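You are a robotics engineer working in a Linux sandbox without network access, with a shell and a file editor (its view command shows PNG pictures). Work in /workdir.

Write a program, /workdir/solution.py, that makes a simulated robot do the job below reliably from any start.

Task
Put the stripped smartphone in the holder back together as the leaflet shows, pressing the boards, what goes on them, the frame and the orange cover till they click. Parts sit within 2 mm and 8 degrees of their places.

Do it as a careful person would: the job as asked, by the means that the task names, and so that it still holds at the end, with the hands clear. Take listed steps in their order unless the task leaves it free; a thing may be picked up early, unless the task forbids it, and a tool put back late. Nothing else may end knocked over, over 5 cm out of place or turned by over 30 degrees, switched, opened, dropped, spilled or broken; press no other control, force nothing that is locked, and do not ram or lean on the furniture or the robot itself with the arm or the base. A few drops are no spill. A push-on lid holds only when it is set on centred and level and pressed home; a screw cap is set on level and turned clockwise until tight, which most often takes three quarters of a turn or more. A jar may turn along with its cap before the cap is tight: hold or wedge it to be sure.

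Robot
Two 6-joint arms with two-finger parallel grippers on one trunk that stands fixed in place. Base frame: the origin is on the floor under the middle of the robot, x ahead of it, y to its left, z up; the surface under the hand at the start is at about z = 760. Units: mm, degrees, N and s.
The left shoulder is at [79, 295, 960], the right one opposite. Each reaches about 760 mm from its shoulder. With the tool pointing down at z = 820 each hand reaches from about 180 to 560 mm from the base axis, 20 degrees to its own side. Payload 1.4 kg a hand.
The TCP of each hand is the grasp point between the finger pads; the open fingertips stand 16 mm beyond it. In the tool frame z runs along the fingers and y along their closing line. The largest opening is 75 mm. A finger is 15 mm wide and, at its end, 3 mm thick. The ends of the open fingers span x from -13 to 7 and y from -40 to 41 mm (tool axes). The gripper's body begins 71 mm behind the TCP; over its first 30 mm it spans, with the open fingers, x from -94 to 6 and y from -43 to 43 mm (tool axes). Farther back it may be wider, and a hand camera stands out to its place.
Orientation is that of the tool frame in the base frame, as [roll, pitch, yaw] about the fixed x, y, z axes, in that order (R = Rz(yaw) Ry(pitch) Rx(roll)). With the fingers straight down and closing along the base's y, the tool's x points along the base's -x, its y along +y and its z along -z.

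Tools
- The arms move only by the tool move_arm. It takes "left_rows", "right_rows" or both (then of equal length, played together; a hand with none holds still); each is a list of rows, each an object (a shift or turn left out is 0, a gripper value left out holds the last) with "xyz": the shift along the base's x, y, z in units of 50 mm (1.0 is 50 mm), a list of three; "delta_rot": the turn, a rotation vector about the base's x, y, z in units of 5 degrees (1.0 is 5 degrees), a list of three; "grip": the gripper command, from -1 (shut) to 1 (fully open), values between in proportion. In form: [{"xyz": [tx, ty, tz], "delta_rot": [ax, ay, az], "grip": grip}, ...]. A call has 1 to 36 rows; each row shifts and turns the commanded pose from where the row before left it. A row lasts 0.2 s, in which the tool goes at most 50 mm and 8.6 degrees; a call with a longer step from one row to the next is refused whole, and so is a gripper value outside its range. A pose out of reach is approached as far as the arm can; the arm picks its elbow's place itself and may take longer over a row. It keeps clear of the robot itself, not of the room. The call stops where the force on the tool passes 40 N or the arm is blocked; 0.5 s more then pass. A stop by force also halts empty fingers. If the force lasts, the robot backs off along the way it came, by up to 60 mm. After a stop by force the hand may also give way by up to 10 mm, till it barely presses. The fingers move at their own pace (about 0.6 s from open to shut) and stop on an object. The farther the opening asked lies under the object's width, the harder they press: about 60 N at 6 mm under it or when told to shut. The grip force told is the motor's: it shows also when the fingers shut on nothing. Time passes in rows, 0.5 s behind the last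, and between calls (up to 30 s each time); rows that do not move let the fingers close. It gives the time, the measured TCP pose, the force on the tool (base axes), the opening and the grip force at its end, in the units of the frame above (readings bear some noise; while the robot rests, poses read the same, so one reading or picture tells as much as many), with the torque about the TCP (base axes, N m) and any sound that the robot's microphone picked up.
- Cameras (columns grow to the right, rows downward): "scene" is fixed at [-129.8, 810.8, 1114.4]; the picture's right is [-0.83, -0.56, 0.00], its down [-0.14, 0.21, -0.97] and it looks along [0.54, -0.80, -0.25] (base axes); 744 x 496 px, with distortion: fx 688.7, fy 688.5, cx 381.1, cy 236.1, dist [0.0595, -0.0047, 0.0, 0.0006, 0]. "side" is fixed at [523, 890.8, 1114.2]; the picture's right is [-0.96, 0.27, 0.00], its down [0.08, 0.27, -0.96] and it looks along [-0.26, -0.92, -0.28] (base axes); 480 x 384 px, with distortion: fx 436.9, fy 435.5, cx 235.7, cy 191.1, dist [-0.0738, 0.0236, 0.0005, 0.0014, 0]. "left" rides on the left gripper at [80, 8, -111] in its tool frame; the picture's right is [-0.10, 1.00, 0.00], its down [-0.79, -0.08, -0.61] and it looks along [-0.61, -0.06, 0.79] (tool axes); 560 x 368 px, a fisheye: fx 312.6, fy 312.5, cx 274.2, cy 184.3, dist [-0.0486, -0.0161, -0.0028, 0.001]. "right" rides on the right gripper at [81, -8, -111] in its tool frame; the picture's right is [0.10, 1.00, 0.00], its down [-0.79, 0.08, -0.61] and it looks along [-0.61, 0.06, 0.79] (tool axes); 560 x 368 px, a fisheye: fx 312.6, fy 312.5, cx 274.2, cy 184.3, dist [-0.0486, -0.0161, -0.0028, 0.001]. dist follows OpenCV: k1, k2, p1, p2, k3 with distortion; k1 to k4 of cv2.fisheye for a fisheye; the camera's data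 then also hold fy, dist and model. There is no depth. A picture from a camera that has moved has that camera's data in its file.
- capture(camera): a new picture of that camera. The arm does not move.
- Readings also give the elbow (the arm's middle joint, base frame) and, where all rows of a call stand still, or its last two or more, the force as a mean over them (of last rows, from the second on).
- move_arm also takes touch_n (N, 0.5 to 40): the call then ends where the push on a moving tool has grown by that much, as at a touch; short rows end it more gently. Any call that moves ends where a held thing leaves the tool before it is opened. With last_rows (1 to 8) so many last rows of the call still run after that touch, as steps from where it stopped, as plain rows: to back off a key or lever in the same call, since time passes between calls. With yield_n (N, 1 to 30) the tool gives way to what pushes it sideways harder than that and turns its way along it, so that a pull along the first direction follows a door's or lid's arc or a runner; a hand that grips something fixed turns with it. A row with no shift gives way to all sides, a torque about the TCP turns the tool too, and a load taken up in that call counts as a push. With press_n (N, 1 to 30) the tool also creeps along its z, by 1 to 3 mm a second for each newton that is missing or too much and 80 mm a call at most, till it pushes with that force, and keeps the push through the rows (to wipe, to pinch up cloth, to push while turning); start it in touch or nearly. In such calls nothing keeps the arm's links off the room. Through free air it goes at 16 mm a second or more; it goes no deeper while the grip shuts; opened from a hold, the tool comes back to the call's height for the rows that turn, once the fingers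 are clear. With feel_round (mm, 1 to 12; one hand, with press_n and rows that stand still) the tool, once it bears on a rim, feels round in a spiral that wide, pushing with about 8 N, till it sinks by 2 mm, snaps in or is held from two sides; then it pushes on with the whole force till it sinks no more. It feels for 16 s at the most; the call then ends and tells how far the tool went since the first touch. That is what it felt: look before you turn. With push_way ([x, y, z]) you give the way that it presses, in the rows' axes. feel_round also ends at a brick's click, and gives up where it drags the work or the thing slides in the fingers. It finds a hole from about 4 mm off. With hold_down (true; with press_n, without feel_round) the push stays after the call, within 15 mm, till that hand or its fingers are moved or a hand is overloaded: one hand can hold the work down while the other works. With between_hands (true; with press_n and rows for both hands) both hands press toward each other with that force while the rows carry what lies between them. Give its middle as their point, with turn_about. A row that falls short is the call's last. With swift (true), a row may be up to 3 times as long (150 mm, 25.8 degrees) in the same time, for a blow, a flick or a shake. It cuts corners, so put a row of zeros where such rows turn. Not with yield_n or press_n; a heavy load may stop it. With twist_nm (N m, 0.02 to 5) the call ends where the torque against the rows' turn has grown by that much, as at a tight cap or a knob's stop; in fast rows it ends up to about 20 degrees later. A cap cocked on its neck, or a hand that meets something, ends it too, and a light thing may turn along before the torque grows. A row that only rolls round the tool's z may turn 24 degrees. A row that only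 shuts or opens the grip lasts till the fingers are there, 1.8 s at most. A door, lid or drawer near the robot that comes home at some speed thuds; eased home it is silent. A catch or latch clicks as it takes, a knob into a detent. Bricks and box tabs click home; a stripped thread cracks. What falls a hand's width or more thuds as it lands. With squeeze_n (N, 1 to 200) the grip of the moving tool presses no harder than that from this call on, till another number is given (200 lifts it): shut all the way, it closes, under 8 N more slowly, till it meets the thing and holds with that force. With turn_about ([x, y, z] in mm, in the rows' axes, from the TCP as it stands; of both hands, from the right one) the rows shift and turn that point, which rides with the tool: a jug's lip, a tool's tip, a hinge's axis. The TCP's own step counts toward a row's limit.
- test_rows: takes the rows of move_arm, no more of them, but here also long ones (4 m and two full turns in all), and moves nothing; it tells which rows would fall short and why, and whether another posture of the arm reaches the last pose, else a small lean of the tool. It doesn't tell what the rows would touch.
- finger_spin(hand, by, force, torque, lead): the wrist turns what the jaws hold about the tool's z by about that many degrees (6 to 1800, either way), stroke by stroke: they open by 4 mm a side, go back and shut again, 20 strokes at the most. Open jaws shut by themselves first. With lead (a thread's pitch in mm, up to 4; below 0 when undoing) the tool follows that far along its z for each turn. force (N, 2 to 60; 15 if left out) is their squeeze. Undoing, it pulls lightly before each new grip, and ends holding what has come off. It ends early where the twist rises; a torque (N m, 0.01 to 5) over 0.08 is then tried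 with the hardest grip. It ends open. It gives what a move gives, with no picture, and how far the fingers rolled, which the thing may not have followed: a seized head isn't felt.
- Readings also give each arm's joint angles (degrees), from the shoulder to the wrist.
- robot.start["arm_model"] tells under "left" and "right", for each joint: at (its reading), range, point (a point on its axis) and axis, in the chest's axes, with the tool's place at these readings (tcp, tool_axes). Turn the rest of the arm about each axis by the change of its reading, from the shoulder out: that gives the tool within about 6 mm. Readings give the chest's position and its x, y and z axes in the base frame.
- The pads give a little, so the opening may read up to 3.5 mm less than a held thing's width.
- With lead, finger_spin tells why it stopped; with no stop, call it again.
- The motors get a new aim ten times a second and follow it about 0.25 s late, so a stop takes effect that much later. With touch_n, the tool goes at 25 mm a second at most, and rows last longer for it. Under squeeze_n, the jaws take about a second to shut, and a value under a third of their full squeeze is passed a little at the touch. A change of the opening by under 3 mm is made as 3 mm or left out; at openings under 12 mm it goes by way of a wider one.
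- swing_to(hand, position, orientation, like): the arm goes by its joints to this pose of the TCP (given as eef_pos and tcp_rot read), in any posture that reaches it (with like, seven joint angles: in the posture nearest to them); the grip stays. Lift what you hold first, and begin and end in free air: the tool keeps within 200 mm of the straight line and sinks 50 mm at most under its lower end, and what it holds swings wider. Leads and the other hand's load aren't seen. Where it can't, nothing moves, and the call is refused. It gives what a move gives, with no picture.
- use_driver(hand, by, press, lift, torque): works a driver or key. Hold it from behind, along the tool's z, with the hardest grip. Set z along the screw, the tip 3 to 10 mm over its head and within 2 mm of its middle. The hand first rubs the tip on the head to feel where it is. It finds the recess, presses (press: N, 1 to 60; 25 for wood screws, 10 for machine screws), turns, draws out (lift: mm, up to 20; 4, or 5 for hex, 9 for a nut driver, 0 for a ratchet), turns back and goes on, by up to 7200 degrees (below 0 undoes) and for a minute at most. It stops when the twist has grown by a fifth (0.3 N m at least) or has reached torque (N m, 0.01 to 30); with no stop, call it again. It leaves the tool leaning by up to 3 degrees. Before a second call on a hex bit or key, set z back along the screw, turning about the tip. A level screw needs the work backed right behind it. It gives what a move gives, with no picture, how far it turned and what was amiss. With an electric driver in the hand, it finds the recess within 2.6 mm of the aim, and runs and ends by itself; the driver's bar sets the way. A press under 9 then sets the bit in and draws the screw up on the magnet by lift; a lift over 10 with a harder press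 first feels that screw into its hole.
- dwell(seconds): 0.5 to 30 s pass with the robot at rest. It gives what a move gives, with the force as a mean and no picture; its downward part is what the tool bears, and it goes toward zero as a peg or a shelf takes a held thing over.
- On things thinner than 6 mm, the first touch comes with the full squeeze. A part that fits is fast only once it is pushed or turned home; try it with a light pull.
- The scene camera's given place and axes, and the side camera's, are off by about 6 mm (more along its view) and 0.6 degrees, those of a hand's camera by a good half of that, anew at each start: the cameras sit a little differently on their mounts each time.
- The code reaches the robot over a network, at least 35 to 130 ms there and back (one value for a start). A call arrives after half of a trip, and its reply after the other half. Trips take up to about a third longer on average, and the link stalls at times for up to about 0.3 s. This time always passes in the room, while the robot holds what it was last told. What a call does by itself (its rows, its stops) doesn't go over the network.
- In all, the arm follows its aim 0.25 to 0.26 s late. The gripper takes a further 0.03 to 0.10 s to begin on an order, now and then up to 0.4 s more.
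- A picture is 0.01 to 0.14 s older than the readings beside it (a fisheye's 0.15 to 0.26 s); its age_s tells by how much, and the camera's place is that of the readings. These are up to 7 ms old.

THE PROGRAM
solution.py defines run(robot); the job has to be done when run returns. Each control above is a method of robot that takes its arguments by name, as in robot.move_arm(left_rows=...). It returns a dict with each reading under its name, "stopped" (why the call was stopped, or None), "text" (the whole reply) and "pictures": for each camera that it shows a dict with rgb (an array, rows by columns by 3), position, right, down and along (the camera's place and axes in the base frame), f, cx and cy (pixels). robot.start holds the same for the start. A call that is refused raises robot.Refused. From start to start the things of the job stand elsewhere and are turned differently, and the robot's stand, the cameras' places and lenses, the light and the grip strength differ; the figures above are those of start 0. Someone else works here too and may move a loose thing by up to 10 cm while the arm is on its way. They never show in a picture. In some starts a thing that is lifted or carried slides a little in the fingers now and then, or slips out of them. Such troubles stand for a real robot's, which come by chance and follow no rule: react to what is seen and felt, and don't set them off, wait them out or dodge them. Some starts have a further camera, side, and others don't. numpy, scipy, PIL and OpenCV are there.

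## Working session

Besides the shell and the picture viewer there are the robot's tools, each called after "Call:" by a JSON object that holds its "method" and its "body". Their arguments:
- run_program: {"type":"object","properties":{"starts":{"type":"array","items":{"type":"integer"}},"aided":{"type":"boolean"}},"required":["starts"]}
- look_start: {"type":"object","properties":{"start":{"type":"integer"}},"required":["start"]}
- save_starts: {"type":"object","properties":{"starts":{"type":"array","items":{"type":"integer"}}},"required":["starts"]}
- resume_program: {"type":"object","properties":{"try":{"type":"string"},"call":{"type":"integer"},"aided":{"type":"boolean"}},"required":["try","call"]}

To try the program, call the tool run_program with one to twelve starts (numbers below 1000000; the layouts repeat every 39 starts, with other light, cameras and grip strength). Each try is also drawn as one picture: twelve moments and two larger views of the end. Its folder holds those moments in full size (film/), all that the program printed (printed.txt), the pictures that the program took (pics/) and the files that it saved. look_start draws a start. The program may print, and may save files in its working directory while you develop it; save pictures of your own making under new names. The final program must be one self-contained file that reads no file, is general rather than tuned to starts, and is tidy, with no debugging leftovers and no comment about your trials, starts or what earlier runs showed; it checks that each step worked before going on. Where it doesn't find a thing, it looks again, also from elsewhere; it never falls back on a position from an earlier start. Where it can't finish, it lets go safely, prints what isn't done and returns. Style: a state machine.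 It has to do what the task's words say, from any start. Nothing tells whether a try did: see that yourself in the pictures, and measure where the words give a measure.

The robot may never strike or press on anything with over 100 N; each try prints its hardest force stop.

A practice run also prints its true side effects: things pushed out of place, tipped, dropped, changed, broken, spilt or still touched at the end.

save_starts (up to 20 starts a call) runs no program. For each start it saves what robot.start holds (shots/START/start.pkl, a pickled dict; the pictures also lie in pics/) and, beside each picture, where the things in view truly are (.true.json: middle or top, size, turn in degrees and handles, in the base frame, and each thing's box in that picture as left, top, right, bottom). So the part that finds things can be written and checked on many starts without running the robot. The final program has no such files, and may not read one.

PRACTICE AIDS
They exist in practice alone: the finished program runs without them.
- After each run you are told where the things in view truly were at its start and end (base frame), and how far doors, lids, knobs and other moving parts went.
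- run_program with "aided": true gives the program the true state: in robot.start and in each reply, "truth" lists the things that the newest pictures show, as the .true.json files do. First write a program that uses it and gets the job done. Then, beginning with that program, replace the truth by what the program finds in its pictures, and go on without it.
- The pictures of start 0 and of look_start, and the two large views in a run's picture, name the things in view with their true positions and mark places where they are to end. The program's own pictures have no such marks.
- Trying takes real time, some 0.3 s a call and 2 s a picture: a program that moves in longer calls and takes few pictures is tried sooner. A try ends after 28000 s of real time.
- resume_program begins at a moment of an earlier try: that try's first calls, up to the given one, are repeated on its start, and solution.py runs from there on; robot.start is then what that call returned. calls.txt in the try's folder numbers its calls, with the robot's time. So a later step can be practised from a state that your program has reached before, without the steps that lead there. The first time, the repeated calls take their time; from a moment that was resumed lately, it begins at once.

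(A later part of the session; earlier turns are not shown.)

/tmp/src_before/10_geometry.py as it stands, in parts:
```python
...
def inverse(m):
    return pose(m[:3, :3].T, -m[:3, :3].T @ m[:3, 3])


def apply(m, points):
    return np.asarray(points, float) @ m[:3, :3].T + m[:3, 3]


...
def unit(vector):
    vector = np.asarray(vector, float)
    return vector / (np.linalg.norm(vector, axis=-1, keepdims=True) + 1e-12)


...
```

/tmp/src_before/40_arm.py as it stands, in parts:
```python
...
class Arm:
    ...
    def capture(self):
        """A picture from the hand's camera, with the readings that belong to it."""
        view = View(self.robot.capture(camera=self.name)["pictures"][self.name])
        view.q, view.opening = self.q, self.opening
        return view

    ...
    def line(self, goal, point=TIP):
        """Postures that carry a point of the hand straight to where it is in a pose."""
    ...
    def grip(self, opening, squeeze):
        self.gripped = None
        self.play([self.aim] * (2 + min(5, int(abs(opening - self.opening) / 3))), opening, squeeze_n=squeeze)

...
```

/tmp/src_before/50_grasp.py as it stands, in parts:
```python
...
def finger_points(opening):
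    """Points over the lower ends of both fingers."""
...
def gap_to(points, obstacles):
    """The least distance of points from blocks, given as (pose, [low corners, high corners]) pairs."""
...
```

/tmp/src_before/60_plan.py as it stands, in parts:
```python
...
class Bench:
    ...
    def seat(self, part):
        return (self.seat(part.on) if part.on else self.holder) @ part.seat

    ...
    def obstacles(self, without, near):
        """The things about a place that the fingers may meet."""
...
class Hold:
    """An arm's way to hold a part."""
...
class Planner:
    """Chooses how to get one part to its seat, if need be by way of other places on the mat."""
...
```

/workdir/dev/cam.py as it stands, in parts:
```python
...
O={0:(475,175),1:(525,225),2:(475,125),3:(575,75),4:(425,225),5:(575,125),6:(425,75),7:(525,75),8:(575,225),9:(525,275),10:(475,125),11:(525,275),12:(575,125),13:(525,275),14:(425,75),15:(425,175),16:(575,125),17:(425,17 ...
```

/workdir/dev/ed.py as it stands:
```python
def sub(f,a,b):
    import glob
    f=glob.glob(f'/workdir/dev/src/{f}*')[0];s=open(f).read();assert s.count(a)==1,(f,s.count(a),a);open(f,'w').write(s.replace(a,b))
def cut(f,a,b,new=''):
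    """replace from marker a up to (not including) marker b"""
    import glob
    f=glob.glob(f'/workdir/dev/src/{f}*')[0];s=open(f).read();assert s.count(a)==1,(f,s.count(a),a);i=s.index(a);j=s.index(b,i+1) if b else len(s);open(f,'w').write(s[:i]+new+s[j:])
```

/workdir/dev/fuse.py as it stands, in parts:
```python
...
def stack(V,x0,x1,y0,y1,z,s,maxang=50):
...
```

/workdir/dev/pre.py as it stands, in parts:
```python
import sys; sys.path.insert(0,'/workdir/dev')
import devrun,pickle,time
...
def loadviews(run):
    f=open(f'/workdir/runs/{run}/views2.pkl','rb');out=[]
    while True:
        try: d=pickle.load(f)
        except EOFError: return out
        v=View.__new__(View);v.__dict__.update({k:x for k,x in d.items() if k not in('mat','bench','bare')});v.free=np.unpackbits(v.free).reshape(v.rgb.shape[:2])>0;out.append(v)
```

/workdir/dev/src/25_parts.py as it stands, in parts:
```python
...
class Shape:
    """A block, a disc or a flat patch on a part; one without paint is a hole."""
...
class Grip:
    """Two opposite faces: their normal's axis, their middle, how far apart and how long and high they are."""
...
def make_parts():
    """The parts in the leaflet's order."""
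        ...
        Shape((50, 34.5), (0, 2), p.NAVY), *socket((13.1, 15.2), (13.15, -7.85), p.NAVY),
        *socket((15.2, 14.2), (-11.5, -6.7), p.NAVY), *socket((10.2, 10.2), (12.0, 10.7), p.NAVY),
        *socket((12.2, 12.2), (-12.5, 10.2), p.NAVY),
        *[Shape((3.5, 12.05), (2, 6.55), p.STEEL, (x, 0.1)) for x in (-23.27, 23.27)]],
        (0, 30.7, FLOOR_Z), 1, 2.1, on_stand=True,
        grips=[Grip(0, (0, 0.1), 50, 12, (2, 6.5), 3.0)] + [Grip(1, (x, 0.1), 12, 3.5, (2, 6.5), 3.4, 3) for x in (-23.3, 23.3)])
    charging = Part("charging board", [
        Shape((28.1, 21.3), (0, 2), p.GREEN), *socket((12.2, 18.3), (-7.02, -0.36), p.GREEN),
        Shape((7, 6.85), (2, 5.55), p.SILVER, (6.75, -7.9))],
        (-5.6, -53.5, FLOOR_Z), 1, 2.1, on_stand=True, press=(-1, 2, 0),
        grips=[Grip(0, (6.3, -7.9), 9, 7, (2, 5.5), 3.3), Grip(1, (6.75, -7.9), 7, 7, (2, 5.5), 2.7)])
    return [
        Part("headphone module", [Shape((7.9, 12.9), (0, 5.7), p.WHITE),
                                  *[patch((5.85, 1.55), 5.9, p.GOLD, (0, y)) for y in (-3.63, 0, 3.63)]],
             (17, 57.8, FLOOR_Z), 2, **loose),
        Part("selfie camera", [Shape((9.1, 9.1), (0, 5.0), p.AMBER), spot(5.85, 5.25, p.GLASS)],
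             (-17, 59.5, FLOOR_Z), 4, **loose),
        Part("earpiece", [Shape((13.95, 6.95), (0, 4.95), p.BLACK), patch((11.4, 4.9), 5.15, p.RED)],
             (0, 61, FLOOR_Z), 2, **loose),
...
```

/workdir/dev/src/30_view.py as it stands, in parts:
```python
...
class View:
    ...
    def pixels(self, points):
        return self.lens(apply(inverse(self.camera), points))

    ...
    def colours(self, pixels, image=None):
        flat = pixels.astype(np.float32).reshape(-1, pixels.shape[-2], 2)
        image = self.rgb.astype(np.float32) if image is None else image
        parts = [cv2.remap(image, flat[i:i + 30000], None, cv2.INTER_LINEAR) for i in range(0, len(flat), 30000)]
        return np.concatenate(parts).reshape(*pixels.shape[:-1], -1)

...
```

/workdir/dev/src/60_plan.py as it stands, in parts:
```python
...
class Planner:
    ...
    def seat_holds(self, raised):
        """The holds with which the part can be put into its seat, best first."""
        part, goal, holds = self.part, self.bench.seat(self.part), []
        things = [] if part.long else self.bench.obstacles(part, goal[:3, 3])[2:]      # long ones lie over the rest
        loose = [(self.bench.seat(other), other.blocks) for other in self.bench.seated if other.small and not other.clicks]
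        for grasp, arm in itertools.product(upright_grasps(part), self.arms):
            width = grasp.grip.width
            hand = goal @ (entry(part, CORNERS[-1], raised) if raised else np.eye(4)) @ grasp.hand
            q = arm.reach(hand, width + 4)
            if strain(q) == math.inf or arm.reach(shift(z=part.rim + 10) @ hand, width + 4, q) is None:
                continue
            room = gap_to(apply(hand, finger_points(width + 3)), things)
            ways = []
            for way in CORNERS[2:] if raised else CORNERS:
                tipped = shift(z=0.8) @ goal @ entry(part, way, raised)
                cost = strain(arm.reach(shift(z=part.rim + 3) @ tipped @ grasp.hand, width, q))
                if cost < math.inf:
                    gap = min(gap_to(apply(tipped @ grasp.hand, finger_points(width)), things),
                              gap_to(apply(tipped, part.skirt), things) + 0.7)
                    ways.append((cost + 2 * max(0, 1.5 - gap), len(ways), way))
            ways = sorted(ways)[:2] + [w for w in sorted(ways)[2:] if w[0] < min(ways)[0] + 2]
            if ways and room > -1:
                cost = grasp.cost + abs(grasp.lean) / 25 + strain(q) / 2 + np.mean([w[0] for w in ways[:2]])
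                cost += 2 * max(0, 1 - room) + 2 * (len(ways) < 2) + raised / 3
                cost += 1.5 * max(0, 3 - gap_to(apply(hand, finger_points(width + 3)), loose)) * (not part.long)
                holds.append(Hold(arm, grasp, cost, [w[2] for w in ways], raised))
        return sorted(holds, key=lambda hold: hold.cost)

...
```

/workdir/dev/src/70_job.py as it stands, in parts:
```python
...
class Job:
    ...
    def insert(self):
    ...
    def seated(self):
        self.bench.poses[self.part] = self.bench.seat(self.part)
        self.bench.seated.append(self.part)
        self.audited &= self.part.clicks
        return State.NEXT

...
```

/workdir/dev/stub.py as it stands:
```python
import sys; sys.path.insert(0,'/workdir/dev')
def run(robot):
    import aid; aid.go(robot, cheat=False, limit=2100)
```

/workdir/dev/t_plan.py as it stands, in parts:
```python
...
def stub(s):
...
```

View /workdir/runs/030_start195/film.png

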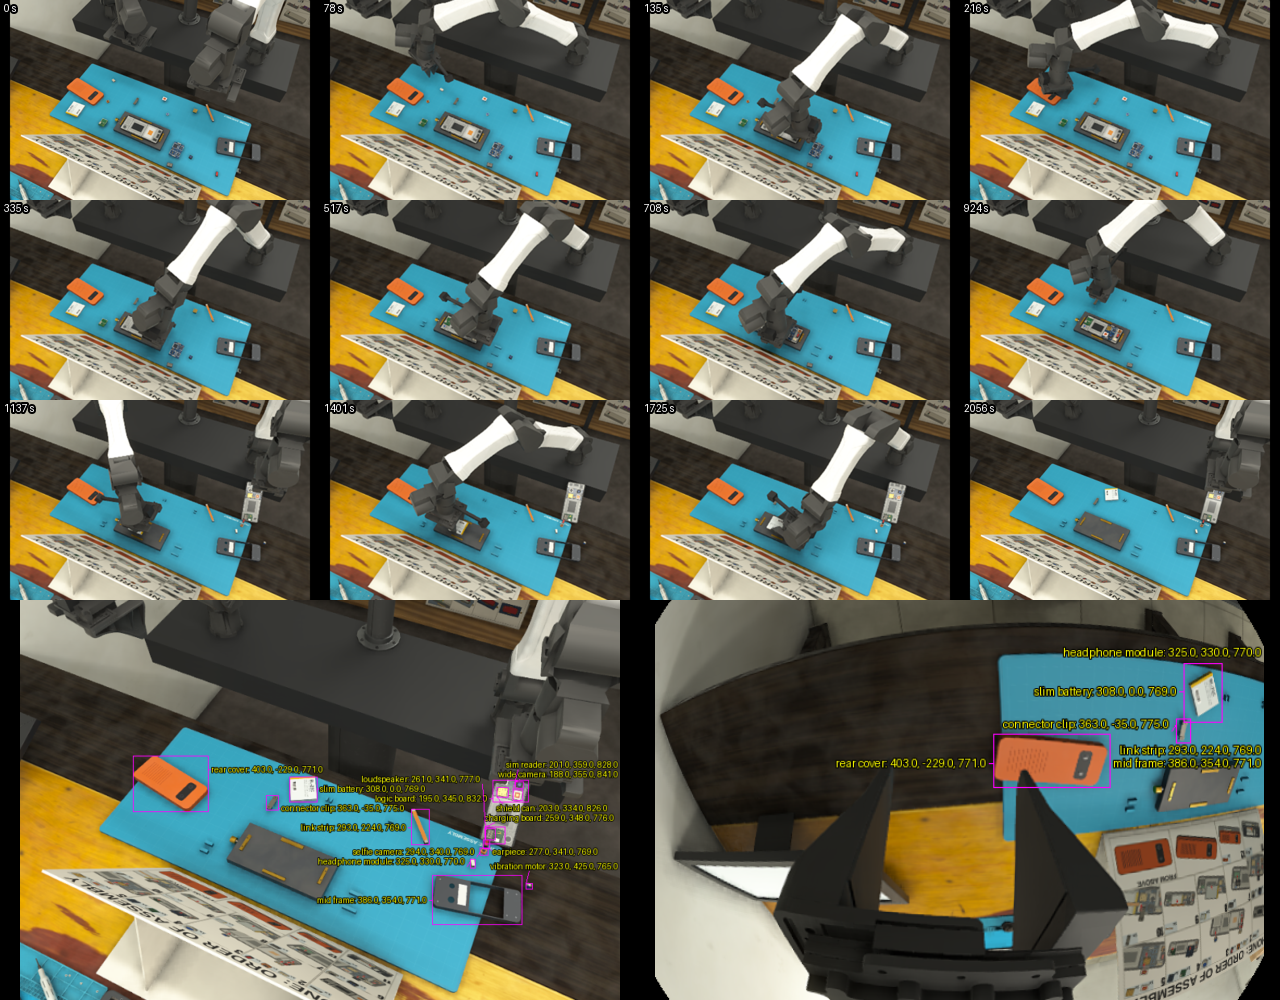

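```bash
cd /workdir/runs/030_start195; ls | head; ls pics | wc -l; head -3 calls.txt | cut -c1-300; grep -n -E "snap|pop|thud" calls.txt | cut -c1-200 | head -30
```

```text
calls.txt
film
film.png
pics
printed.txt
solution.py
668
1 3.4 s move_arm
2 5.5 s move_arm
3 9.1 s move_arm
```

```bash
cd /workdir/runs/030_start195; awk '$2>960 && $2<1085' calls.txt | tr '\n' ';' | sed 's/ s move_arm/m/g; s/ s capture/C/g'; echo; ls pics | head -4; ls pics | grep png | sed 's/.png//' | tr '\n' ' ' | fold -w 4000 | tail -2 | cut -c1-3000 | tr ' ' '\n' | awk -F_ '$1>850 && $1<980' | tr '\n' ' '
```

```text
682 961.2m;683 961.3C;684 962.8m;685 964.0m;686 965.2m;687 966.9m;688 967.0C;689 968.1m;690 969.2m;691 970.2m;692 971.3m;693 972.3m;694 973.3m;695 974.4m;696 974.5C;697 976.0m;698 977.3m;699 977.4C;700 979.3m;701 980.6m;702 983.7m;703 984.9m;704 987.2m;705 993.8m;706 994.0C;707 995.9m;708 997.1m;709 998.4m;710 998.5C;711 999.9m;712 1001.2m;713 1002.4m;714 1002.5C;715 1005.1m;716 1005.3C;717 1007.6m;718 1010.6m;719 1010.7C;720 1012.5m;721 1012.6C;722 1014.1m;723 1015.3m;724 1016.7m;725 1018.3m;726 1018.4C;727 1019.5m;728 1020.6m;729 1021.6m;730 1022.7m;731 1023.7m;732 1024.8m;733 1025.8m;734 1026.9m;735 1027.9m;736 1029.1m;737 1030.2m;738 1031.2m;739 1032.3m;740 1033.3m;741 1034.4m;742 1035.5m;743 1035.6C;744 1037.1m;745 1038.3m;746 1038.5C;747 1040.4m;748 1041.2m;749 1045.2m;750 1047.1m;751 1049.4m;752 1055.9m;753 1059.2m;754 1059.3C;755 1061.2m;756 1062.4m;757 1062.6C;758 1063.9m;759 1065.2m;760 1066.5m;761 1067.7m;762 1069.0m;763 1070.2m;764 1070.3C;765 1072.9m;766 1073.0C;767 1075.5m;768 1079.5m;769 1079.7C;770 1081.2m;771 1082.4m;772 1083.6m;773 1083.8C;
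000_left.json
000_left.png
000_right.json
000_right.png
853_right 856_right 860_right 868_right 881_right 888_ri 
```

```bash
cd /workdir/runs/030_start195; python - <<'EOF'
import cv2,glob,numpy as np
fs=[f for f in sorted(glob.glob('pics/*.png')) if 660<int(f[5:].split('_')[0])<775 and len(f[5:].split('_')[0])==3]
print(fs)
ims=[cv2.putText(cv2.resize(cv2.imread(f),None,fx=.6,fy=.6),f[5:-4],(5,15),0,.5,(0,255,255)) for f in fs]
while len(ims)%5: ims.append(0*ims[0])
cv2.imwrite('/tmp/a.png',np.vstack([np.hstack(ims[i:i+5]) for i in range(0,len(ims),5)]))
EOF
```

```text
['pics/661_left.png', 'pics/665_left.png', 'pics/679_left.png', 'pics/683_left.png', 'pics/690_left.png', 'pics/692_left.png', 'pics/694_left.png', 'pics/696_left.png', 'pics/699_left.png', 'pics/703_left.png', 'pics/705_left.png', 'pics/709_left.png', 'pics/717_left.png', 'pics/721_left.png', 'pics/725_left.png', 'pics/727_left.png', 'pics/730_left.png', 'pics/734_left.png', 'pics/739_left.png', 'pics/748_left.png', 'pics/751_left.png', 'pics/758_left.png', 'pics/762_left.png', 'pics/766_left.png', 'pics/768_left.png', 'pics/771_left.png', 'pics/773_left.png']
```

View /tmp/a.png

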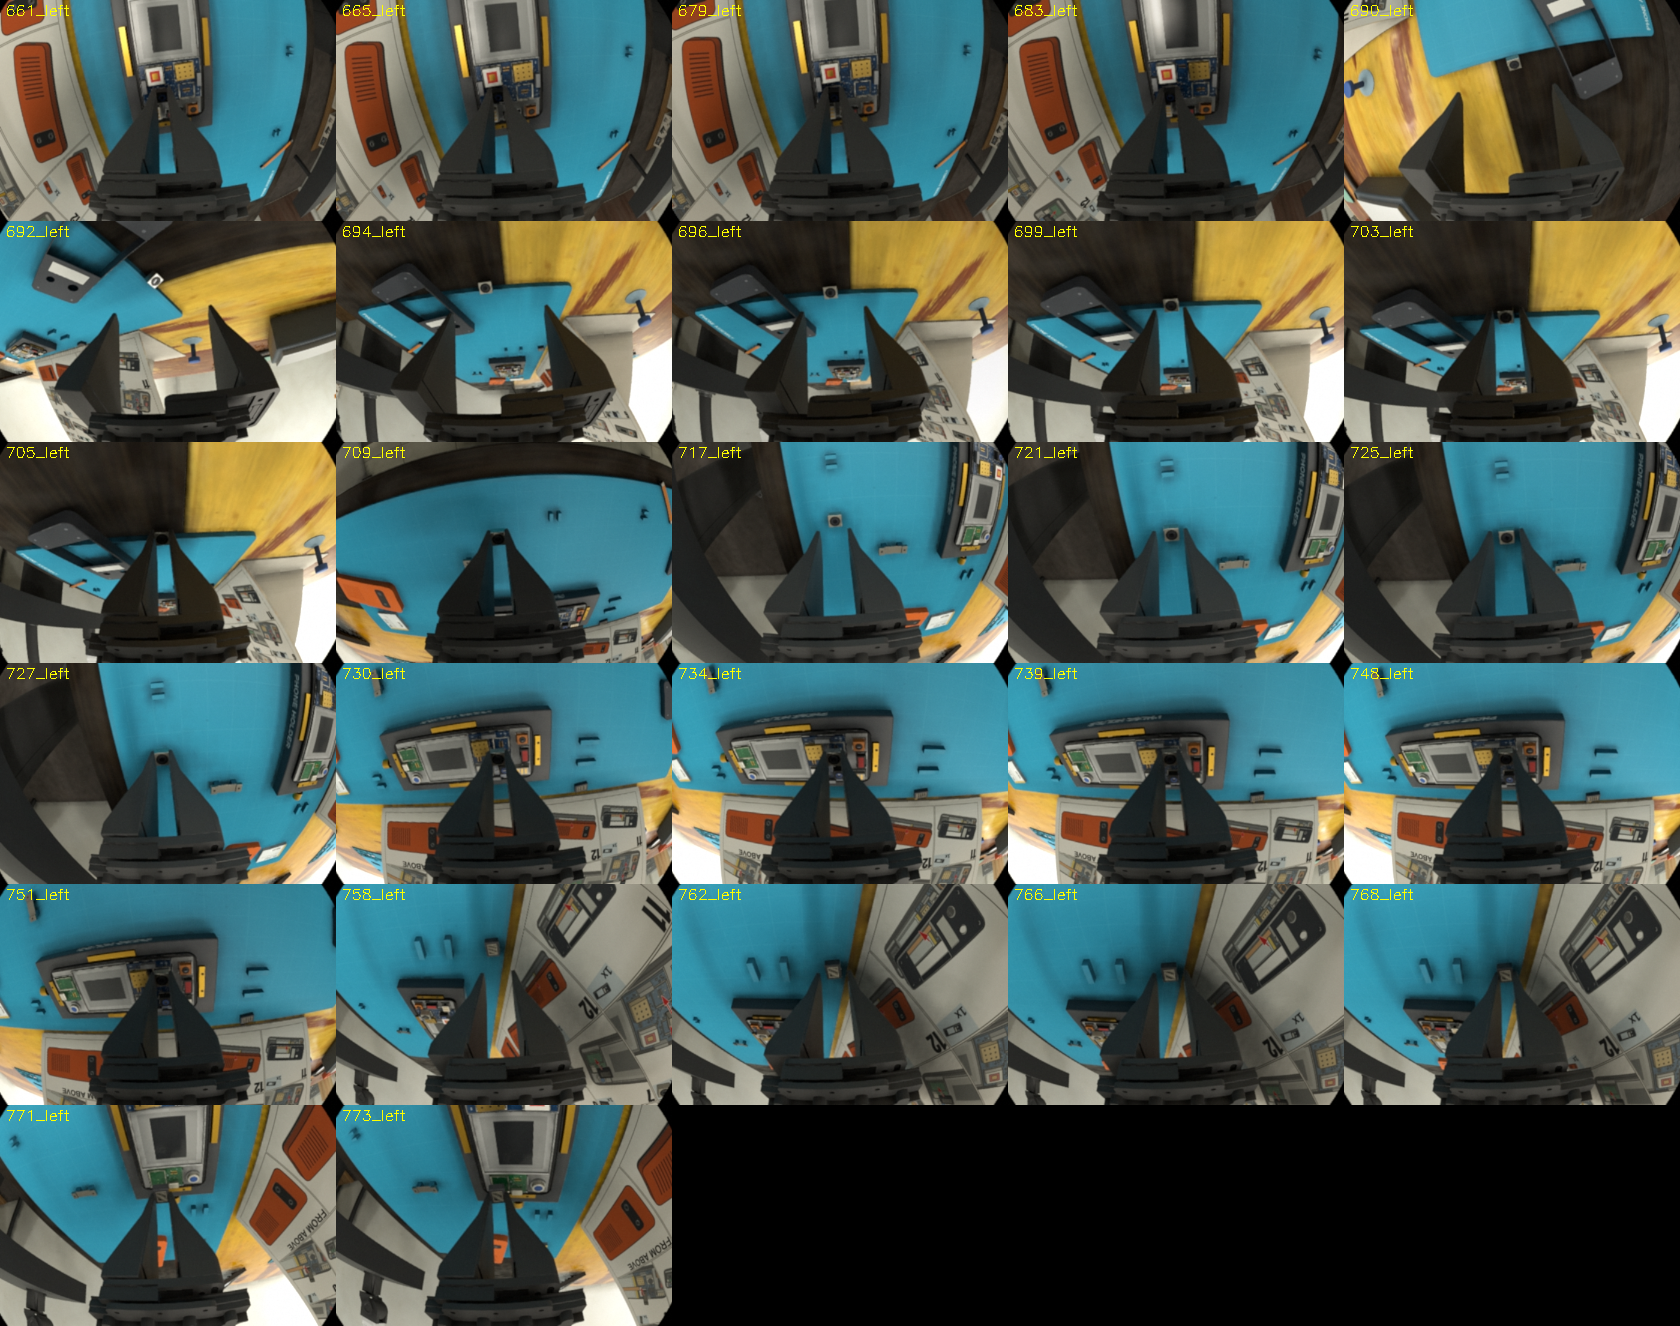

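```bash
cd /workdir/runs/030_start195; python - <<'EOF'
import cv2,glob,numpy as np
fs=[f for f in sorted(glob.glob('pics/*.png')) if 774<int(f[5:].split('_')[0])<830 and len(f[5:].split('_')[0])==3][:8]
ims=[cv2.putText(cv2.resize(cv2.imread(f),None,fx=.7,fy=.7),f[5:-4],(5,15),0,.5,(0,255,255)) for f in fs]
while len(ims)%4: ims.append(0*ims[0])
cv2.imwrite('/tmp/a.png',np.vstack([np.hstack(ims[i:i+4]) for i in range(0,len(ims),4)]))
EOF
awk '$1>=716 && $1<=760' calls.txt | tr '\n' ';' | sed 's/ s move_arm/m/g; s/ s capture/C/g'; cat pics/773_left.json | head -c 600
```

```text
716 1005.3C;717 1007.6m;718 1010.6m;719 1010.7C;720 1012.5m;721 1012.6C;722 1014.1m;723 1015.3m;724 1016.7m;725 1018.3m;726 1018.4C;727 1019.5m;728 1020.6m;729 1021.6m;730 1022.7m;731 1023.7m;732 1024.8m;733 1025.8m;734 1026.9m;735 1027.9m;736 1029.1m;737 1030.2m;738 1031.2m;739 1032.3m;740 1033.3m;741 1034.4m;742 1035.5m;743 1035.6C;744 1037.1m;745 1038.3m;746 1038.5C;747 1040.4m;748 1041.2m;749 1045.2m;750 1047.1m;751 1049.4m;752 1055.9m;753 1059.2m;754 1059.3C;755 1061.2m;756 1062.4m;757 1062.6C;758 1063.9m;759 1065.2m;760 1066.5m;{"position": [463.4, 96.2, 880.9], "right": [0.9923, -0.1163, -0.0432], "down": [-0.0141, -0.4519, 0.8919], "along": [-0.1232, -0.8845, -0.45], "f": 312.6, "cx": 274.2, "cy": 184.3, "fy": 312.5, "dist": [-0.0486, -0.0161, -0.0028, 0.001], "model": "fisheye", "age_s": 0.222}
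```

View /tmp/a.png

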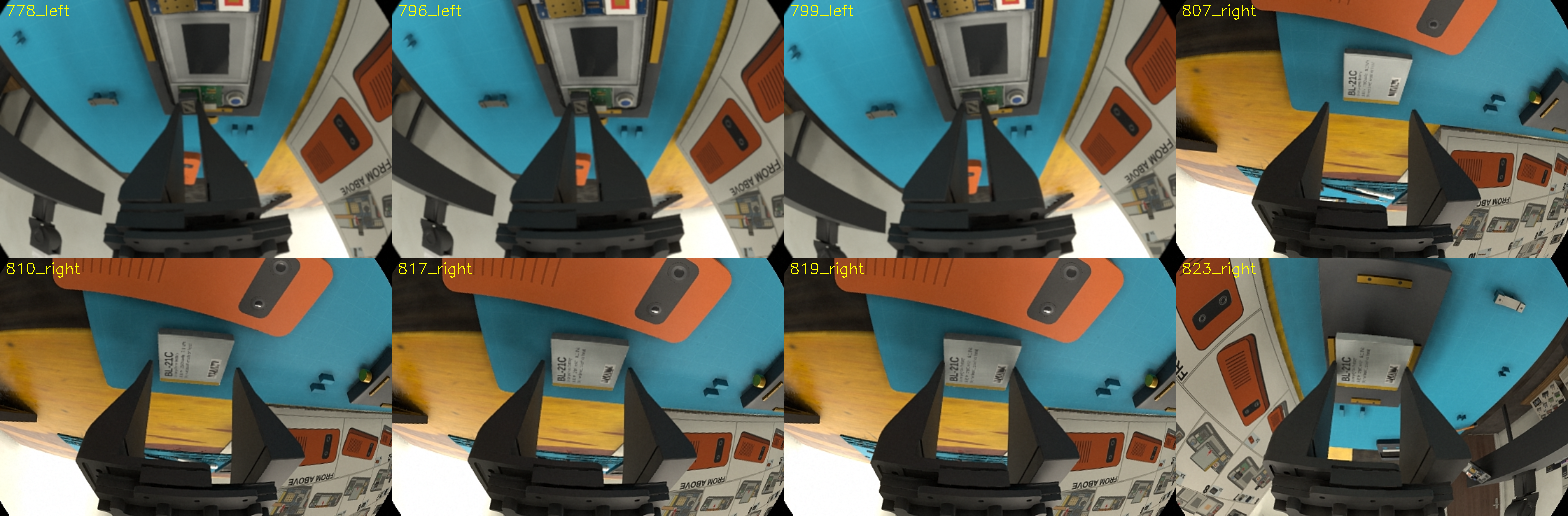

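```bash
cd /workdir; cat > solution.py <<'EOF'
def run(robot):
    s=robot.start
    print({k:v for k,v in s.items() if k.startswith('left') or k in('t','stopped','heard')})
    robot.capture(camera='left');robot.capture(camera='scene')
    for i in range(2):
        r=robot.move_arm(left_rows=[{'xyz':[0,0,0.1]}]*3+[{}]*2)
        print({k:v for k,v in r.items() if k in('left_eef_pos','left_width','left_grasp_force','stopped','heard')})
        robot.capture(camera='left')
EOF
```

```text
(no output)
```

Call:
{"method": "resume_program", "body": {"try": "030_start195", "call": 750}}

```text
start 195: the program ran to its end; ended at 1051 s after 6 calls; force stops 0; side effects: ph charge is still touched; ph speaker is still touched; ph logic does not stay where it was left; ph camera does not stay where it was left; ph jack does not stay where it was left; ph shield does not stay where it was left; picture: runs/031_start195/film.png
truly, at the start (base frame, mm): earpiece middle [492.0, 318.0, 769.0], turned 104.0 degrees; selfie camera middle [405.0, -130.0, 769.0], turned 54.0 degrees; headphone module middle [312.0, -162.0, 769.0], turned -109.0 degrees; vibration motor middle [362.0, 91.0, 769.0], turned 51.0 degrees; slim battery middle [483.0, -216.0, 769.0], turned -177.0 degrees; logic board middle [475.0, 175.0, 776.0], turned -90.0 degrees; charging board middle [490.0, -95.0, 776.0], turned -90.0 degrees; main camera middle [452.0, 376.0, 766.0], turned 7.0 degrees; wide camera middle [476.0, 225.0, 769.0], turned -7.0 degrees; shield can middle [310.0, 175.0, 775.0], turned -90.0 degrees; sim reader middle [310.0, 55.0, 775.0], turned -90.0 degrees; loudspeaker middle [528.0, 175.0, 769.0], turned 100.0 degrees; link strip middle [292.0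, 224.0, 769.0], turned 39.0 degrees; connector clip middle [363.0, -35.0, 775.0], turned -90.0 degrees; mid frame middle [385.0, 354.0, 771.0], turned 103.0 degrees; rear cover middle [403.0, -229.0, 771.0], turned -99.0 degrees
truly, at the end (base frame, mm): earpiece middle [457.0, 103.0, 791.0], turned 91.0 degrees; selfie camera middle [440.0, 101.0, 792.0], turned 1.0 degrees; headphone module middle [474.0, 100.0, 791.0], turned 90.0 degrees; vibration motor middle [476.0, -13.0, 797.0], turned -2.0 degrees; slim battery middle [483.0, -216.0, 769.0], turned -177.0 degrees; logic board middle [457.0, 72.0, 793.0], turned -89.0 degrees; charging board middle [452.0, -12.0, 798.0], turned -89.0 degrees; main camera middle [445.0, 82.0, 795.0], turned -179.0 degrees; wide camera middle [469.0, 83.0, 795.0], turned 1.0 degrees; shield can middle [446.0, 64.0, 795.0], turned -86.0 degrees; sim reader middle [471.0, 65.0, 794.0], turned -88.0 degrees; loudspeaker middle [445.0, -12.0, 800.0], turned 90.0 degrees; link strip middle [292.0, 224.0, 769.0], turned 39.0 degrees; connector clip middle [363.0, -35.0, 775.0], turned -90.0 degrees; mid frame middle [385.0, 354.0, 771.0], turned 103.0 degrees; rear cover middle [403.0, -229.0, 771.0], turned -99.0 degrees
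{'stopped': None, 't': 1047.1, 'left_eef_pos': [442.5, -23.0, 809.5], 'left_tcp_rot': [179.3, 23.3, 88.0], 'left_force': [-1.0, 1.3, 1.4], 'left_mean force': [-1.35, 0.77, 2.34], 'left_ft_torque': [-0.02, -0.05, -0.02], 'left_width': 21.4, 'left_grasp_force': 0.1, 'left_joint angles': [38.0, 50.8, 0.0, 70.4, 44.0, 71.8, -51.5], 'left_elbow': [237.1, 162.1, 1127.0], "left joints allow a turn about the tool's z of": [60.0, -170.0]}
{'stopped': None, 'left_eef_pos': [442.3, -22.8, 813.3], 'left_width': 21.4, 'left_grasp_force': 0.0}
{'stopped': None, 'left_eef_pos': [440.9, -21.1, 820.9], 'left_width': 21.4, 'left_grasp_force': 0.1}
```

```bash
cd /workdir/dev; cat > /tmp/d.py <<'EOF'
import sys; sys.path.insert(0,'/workdir/dev')
from pre import *
parts=make_parts();ch=parts[4];ims=[]
for run in ('027_start137','029_start194','029_start156','029_start170'):
    V=[v for v in loadviews(run) if v.tag[1]=='charging board' and getattr(v,'part',None) is not None and v.held is None][:2]
    for v in V:
        k=9;x=np.arange(-17,17,1/k);y=np.arange(-16,13,1/k)
        g=np.stack(np.broadcast_arrays(x[None],y[::-1][:,None],5.5),-1)
        im=np.clip(v.colours(v.pixels(apply(v.part,g)))*1.2,0,255).astype(np.uint8).copy()
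        for xx in (1.8,3.25,10.25,10.8): cv2.line(im,(int((xx+17)*k),225),(int((xx+17)*k),260),(255,0,0))
        cv2.putText(im,str(unit(apply(inverse(v.part),v.eye)).round(1)),(2,12),0,.45,(255,255,0))
        ims.append(im)
cv2.imwrite('/tmp/a.png',np.vstack([np.hstack(ims[:4]),np.hstack(ims[4:8])])[...,::-1])
EOF
python /tmp/d.py
```

```text
(no output)
```

View /tmp/a.png

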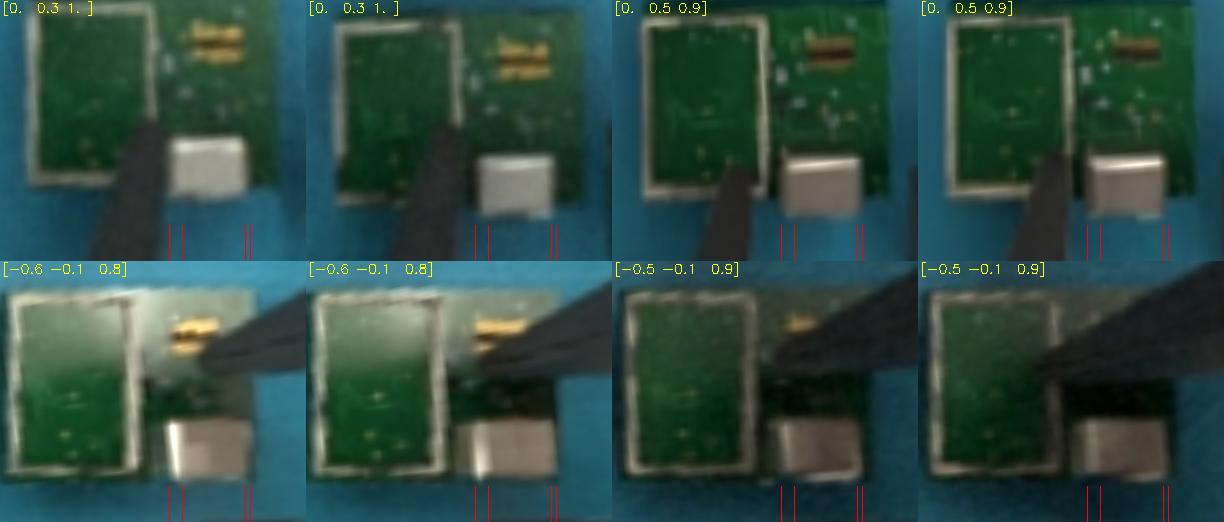

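```bash
cd /workdir/dev; cp stub.py ../solution.py; cat > /tmp/e.py <<'EOF'
import sys; sys.path.insert(0,'/workdir/dev')
from ed import *
sub('25','Shape((7, 6.85), (2, 5.55), p.SILVER, (6.75, -7.9))','Shape((8.9, 6.85), (2, 5.55), p.SILVER, (6.15, -7.9))')
sub('25','grips=[Grip(0, (6.3, -7.9), 9, 7, (2, 5.5), 3.3), Grip(1, (6.75, -7.9), 7, 7, (2, 5.5), 2.7)])','grips=[Grip(0, (6.15, -7.9), 9, 7, (2, 5.5), 3.3), Grip(1, (6.15, -7.9), 7, 9, (2, 5.5), 2.7)])')
EOF
python /tmp/e.py; cat t_holds.py; sed -n 1,30p t_plan.py
```

```text
from t_plan import *
for s in map(int,sys.argv[1:]):
    arms,b=stub(s);print('start',s,O[s])
    for p in b.parts:
        if p.name.split()[0] in ('link','mid','rear','battery','connector'):
            pl=Planner(b,arms,p)
            print(f'  {p.name:18}',len(pl.holds),[(*h.kind,round(float(h.cost),1),len(h.ways),h.raised,round(h.arm.reach(b.seat(p)@entry(p,h.ways[0],h.raised)@h.grasp.hand,20)[2]/DEG)) for h in pl.holds[:3]])
        b.poses[p]=b.seat(p)
from pre import *
from cam import O
def true_pose(part,TR):
    t=[t for n,t in TR.items() if n.endswith(part.name)][0]
    z=6.8 if part.on_stand else t['foot_top_z'][0]-766
    return shift(*t['w'][:2],z)@turn('z',t['yaw']+90),t['tilt']
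FLIP=-1 if '-f' in sys.argv else 1
sys.argv=[a for a in sys.argv if a!='-f']
def stub(s):
    st=pickle.load(open(f'/workdir/shots/{s}/start.pkl','rb'))
    arms=[Arm(devrun.Stub(st),n,Counter()) for n in('left','right')]
    for a in arms:a.base=inverse(shift(O[s][0]-15,O[s][1]-135,766))
    b=Bench();TR=truth(s)
    for p in b.parts:
        q,tilt=true_pose(p,TR)
        if tilt>60: q=resting(p,q@turn('y',FLIP*90 if tilt<130 else 180),q[:2,3],TABLE_Z)
        elif tilt>2: q=resting(p,q,q[:2,3],None)
        b.note(p,q)
    return arms,b
d=lambda h:h and (*h.kind,round(float(h.cost),1),h.opening)+(() if h.laid is None else('->',*h.settled[:2,3].round().tolist(),round(heading(h.settled)),quarter_turns(h.settled)))
if __name__=='__main__':
  for s in map(int,sys.argv[1:]):
    arms,b=stub(s);print('start',s,O[s]);T=time.time()
    for p in b.parts:
        t=time.time();pl=Planner(b,arms,p);out=[]
        for k in range(5):
            h=pl.next_move();out.append(d(h))
            if not h or h.laid is None: break
            b.note(p,h.settled)
        if len(out)>1 or not h or h.cost>3: print(f'  {p.name:18}',len(pl.holds),*out,round(time.time()-t,1))
```

```bash
cd /workdir/dev; cat > t_gap.py <<'EOF'
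from t_plan import *
for s in map(int,sys.argv[1:]):
    arms,b=stub(s);print('start',s,O[s])
    for p in b.parts:
        if not p.long:
            pl=Planner(b,arms,p);things=b.obstacles(p,b.seat(p)[:3,3])[2:]
            g=lambda h,e:round(float(gap_to(apply(b.seat(p)@h.grasp.hand,finger_points(h.grasp.grip.width+e)),things)),1)
            o=[f'{h.arm.name[0]}{h.grasp.grip.axis}/{h.grasp.bearing}/{h.grasp.lean:.0f} c{h.cost:.1f} g{g(h,0)},{g(h,3)}' for h in pl.holds[:3]]
            if pl.holds and min(g(h,0) for h in pl.holds[:6])<2: print(f'  {p.name[:8]:8}',len(pl.holds),*o,sep=' | ')
        b.poses[p]=b.seat(p);b.seated.append(p)
EOF
python t_gap.py 0 4 1 3 30
```

```text
start 0 (475, 175)
  earpiece | 75 | l1/0/0 c-4.9 g3.9,3.9 | l1/0/0 c-4.0 g3.5,3.5 | l1/0/10 c-2.9 g3.4,3.4
  sim read | 63 | l1/0/0 c-2.4 g1.3,1.3 | l1/0/0 c-1.8 g1.3,1.3 | l0/90/0 c-1.6 g0.7,0.7
  shield c | 58 | l1/0/0 c-4.3 g1.3,1.3 | l1/0/0 c-3.3 g0.9,0.9 | l1/0/0 c-3.1 g1.3,1.3
  wide cam | 84 | l0/90/0 c-3.9 g1.6,0.1 | l0/-90/0 c-3.8 g1.6,0.1 | l0/-90/0 c-3.6 g1.6,0.1
  main cam | 99 | l1/0/0 c-6.4 g2.5,1.2 | l1/0/0 c-6.1 g1.0,1.0 | l1/0/0 c-5.4 g2.5,1.2
  loudspea | 88 | r1/0/10 c-3.9 g1.4,1.4 | r1/0/0 c-3.8 g1.8,1.8 | r1/0/0 c-3.8 g1.4,1.4
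  connecto | 83 | l0/90/0 c-5.2 g1.0,1.0 | l0/-90/0 c-5.0 g1.0,1.0 | l0/-90/0 c-4.9 g1.0,1.0
start 4 (425, 225)
  earpiece | 83 | l1/0/0 c-4.9 g3.9,3.9 | l1/0/0 c-4.0 g3.5,3.5 | l1/0/10 c-2.9 g3.4,3.4
  sim read | 73 | l1/0/0 c-4.0 g0.8,0.8 | l1/0/0 c-3.8 g1.3,1.3 | l1/0/0 c-3.0 g1.3,1.3
  shield c | 68 | l1/0/0 c-4.4 g1.3,1.3 | l1/0/0 c-3.3 g0.9,0.9 | l1/0/0 c-3.3 g1.3,1.3
  wide cam | 103 | l0/90/0 c-3.9 g1.6,0.1 | l0/-90/0 c-3.9 g1.6,0.1 | l0/-90/0 c-3.8 g1.6,0.1
  main cam | 113 | l1/0/0 c-6.4 g2.5,1.2 | l1/0/0 c-6.1 g1.0,1.0 | l1/0/0 c-5.4 g2.5,1.2
  loudspea | 103 | l1/0/0 c-5.7 g1.4,1.4 | l1/0/0 c-5.3 g1.8,1.8 | r1/0/0 c-4.7 g1.4,1.4
  connecto | 99 | l0/90/0 c-5.2 g1.0,1.0 | l0/90/0 c-5.2 g1.0,1.0 | l0/-90/0 c-5.2 g1.0,1.0
start 1 (525, 225)
  sim read | 37 | l0/90/0 c-1.2 g0.7,0.7 | l1/0/20 c-1.1 g1.2,1.2 | l1/0/10 c-1.0 g1.2,1.2
  shield c | 45 | l1/0/0 c-2.3 g1.3,1.3 | l1/0/10 c-2.3 g1.2,1.2 | l0/90/0 c-1.8 g0.8,0.8
  wide cam | 69 | l0/90/0 c-3.6 g1.6,0.1 | l0/90/-15 c-3.3 g1.8,0.8 | l0/90/-15 c-3.2 g1.8,0.5
  main cam | 79 | l1/0/0 c-5.6 g2.5,1.2 | l1/0/0 c-5.4 g1.0,1.0 | l0/-90/0 c-5.1 g1.0,1.0
  loudspea | 68 | l0/90/-15 c-3.2 g1.0,1.0 | l1/0/10 c-2.9 g1.4,1.4 | l0/90/-30 c-2.7 g1.3,1.3
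  connecto | 67 | l0/90/0 c-5.2 g1.0,1.0 | l0/90/0 c-5.2 g1.0,1.0 | l0/90/0 c-4.7 g0.9,0.9
start 3 (575, 75)
  sim read | 18 | r1/0/30 c-0.4 g1.0,1.0 | r1/0/38 c-0.2 g1.1,1.1 | r1/0/30 c0.1 g1.0,1.0
  shield c | 30 | r1/0/30 c-0.7 g1.0,1.0 | r1/0/38 c-0.2 g1.1,1.1 | l1/0/38 c-0.1 g1.1,1.1
  wide cam | 19 | r1/0/38 c0.5 g1.9,1.6 | l1/0/38 c0.6 g1.9,1.6 | r1/0/38 c0.8 g1.9,1.6
  main cam | 48 | l0/90/-30 c-3.4 g1.1,1.1 | r0/-90/-15 c-2.8 g0.8,0.7 | r1/0/30 c-2.5 g2.5,1.2
  loudspea | 44 | r0/-90/0 c-4.1 g1.0,1.0 | r0/-90/-15 c-2.8 g0.8,0.8 | r0/-90/0 c-2.8 g1.8,1.8
  battery  | 23 | r0/-90/-30 c-3.1 g8.9,9.9 | r0/-90/-15 c-2.7 g14.4,15.1 | r0/-90/-30 c-2.2 g7.2,8.4
  connecto | 27 | r0/-90/-30 c-2.0 g1.1,1.1 | r0/-90/-30 c-1.2 g1.1,1.1 | r0/-90/-30 c-1.1 g1.1,1.1
start 30 (625, 225)
  sim read | 10 | l1/0/38 c-0.1 g1.1,1.1 | l1/0/30 c0.3 g1.0,1.0 | l1/0/38 c0.4 g1.1,1.1
  shield c | 8 | l1/0/30 c-0.7 g1.0,1.0 | l1/0/38 c-0.2 g1.1,1.1 | l1/0/30 c0.1 g1.0,1.0
  wide cam | 10 | l1/0/38 c0.5 g1.9,1.6 | l1/0/30 c0.7 g1.8,1.7 | l1/0/38 c0.8 g1.9,1.6
  loudspea | 9 | l1/0/38 c-1.0 g1.8,1.8 | l1/0/38 c-0.3 g1.8,1.8 | l1/0/38 c0.0 g1.8,1.8
  battery  | 5 | l1/0/38 c-1.5 g1.2,1.2 | l1/0/30 c-0.2 g1.2,1.2 | l1/0/38 c2.3 g0.4,-0.1
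  connecto | 8 | l1/0/30 c-0.2 g1.0,0.9 | l1/0/38 c-0.2 g0.9,0.9 | l1/0/30 c0.5 g1.1,0.9
```

```bash
cd /workdir/dev; cat > /tmp/e.py <<'EOF'
import sys; sys.path.insert(0,'/workdir/dev')
from ed import *
sub('60','''                holds.append(Hold(arm, grasp, cost, [w[2] for w in ways], raised))''','''                slid = apply(hand, finger_points(width)) + np.outer((-1.8, 1.8), goal[:3, 1 - grasp.grip.axis])[:, None]
                cost += 6 * (gap_to(np.vstack(slid), things) < 0.3)     # a wedged finger would lift the phone
                holds.append(Hold(arm, grasp, cost, [w[2] for w in ways], raised))''')
EOF
python /tmp/e.py; python t_gap.py 0 1 3 | grep -E "start|loud|main"; cat > ../solution.py <<'EOF'
import sys; sys.path.insert(0,'/workdir/dev')
def run(robot):
    import aid; aid.go(robot, cheat=False, limit=2600, most=8)
EOF
cat stub.py; cp ../solution.py stub.py; cp -r src src_032
```

```text
start 0 (475, 175)
  main cam | 99 | l1/0/0 c-6.4 g2.5,1.2 | l1/0/0 c-5.4 g2.5,1.2 | l0/-90/0 c-5.1 g1.0,1.0
  loudspea | 88 | r1/0/10 c-3.9 g1.4,1.4 | r1/0/0 c-3.8 g1.8,1.8 | r1/0/0 c-3.8 g1.4,1.4
start 1 (525, 225)
  main cam | 79 | l1/0/0 c-5.6 g2.5,1.2 | l0/-90/0 c-5.1 g1.0,1.0 | l1/0/10 c-4.8 g2.5,1.2
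  loudspea | 68 | l0/90/-15 c-3.2 g1.0,1.0 | l1/0/10 c-2.9 g1.4,1.4 | l1/0/10 c-2.4 g1.7,1.7
start 3 (575, 75)
  main cam | 48 | l0/90/-30 c-3.4 g1.1,1.1 | r1/0/30 c-2.5 g2.5,1.2 | l0/90/-30 c-2.4 g2.1,2.1
  loudspea | 44 | r0/-90/0 c-2.8 g1.8,1.8 | r0/-90/-30 c-2.7 g1.3,1.3 | r0/-90/-15 c-2.3 g1.9,1.9
import sys; sys.path.insert(0,'/workdir/dev')
def run(robot):
    import aid; aid.go(robot, cheat=False, limit=2100)
```

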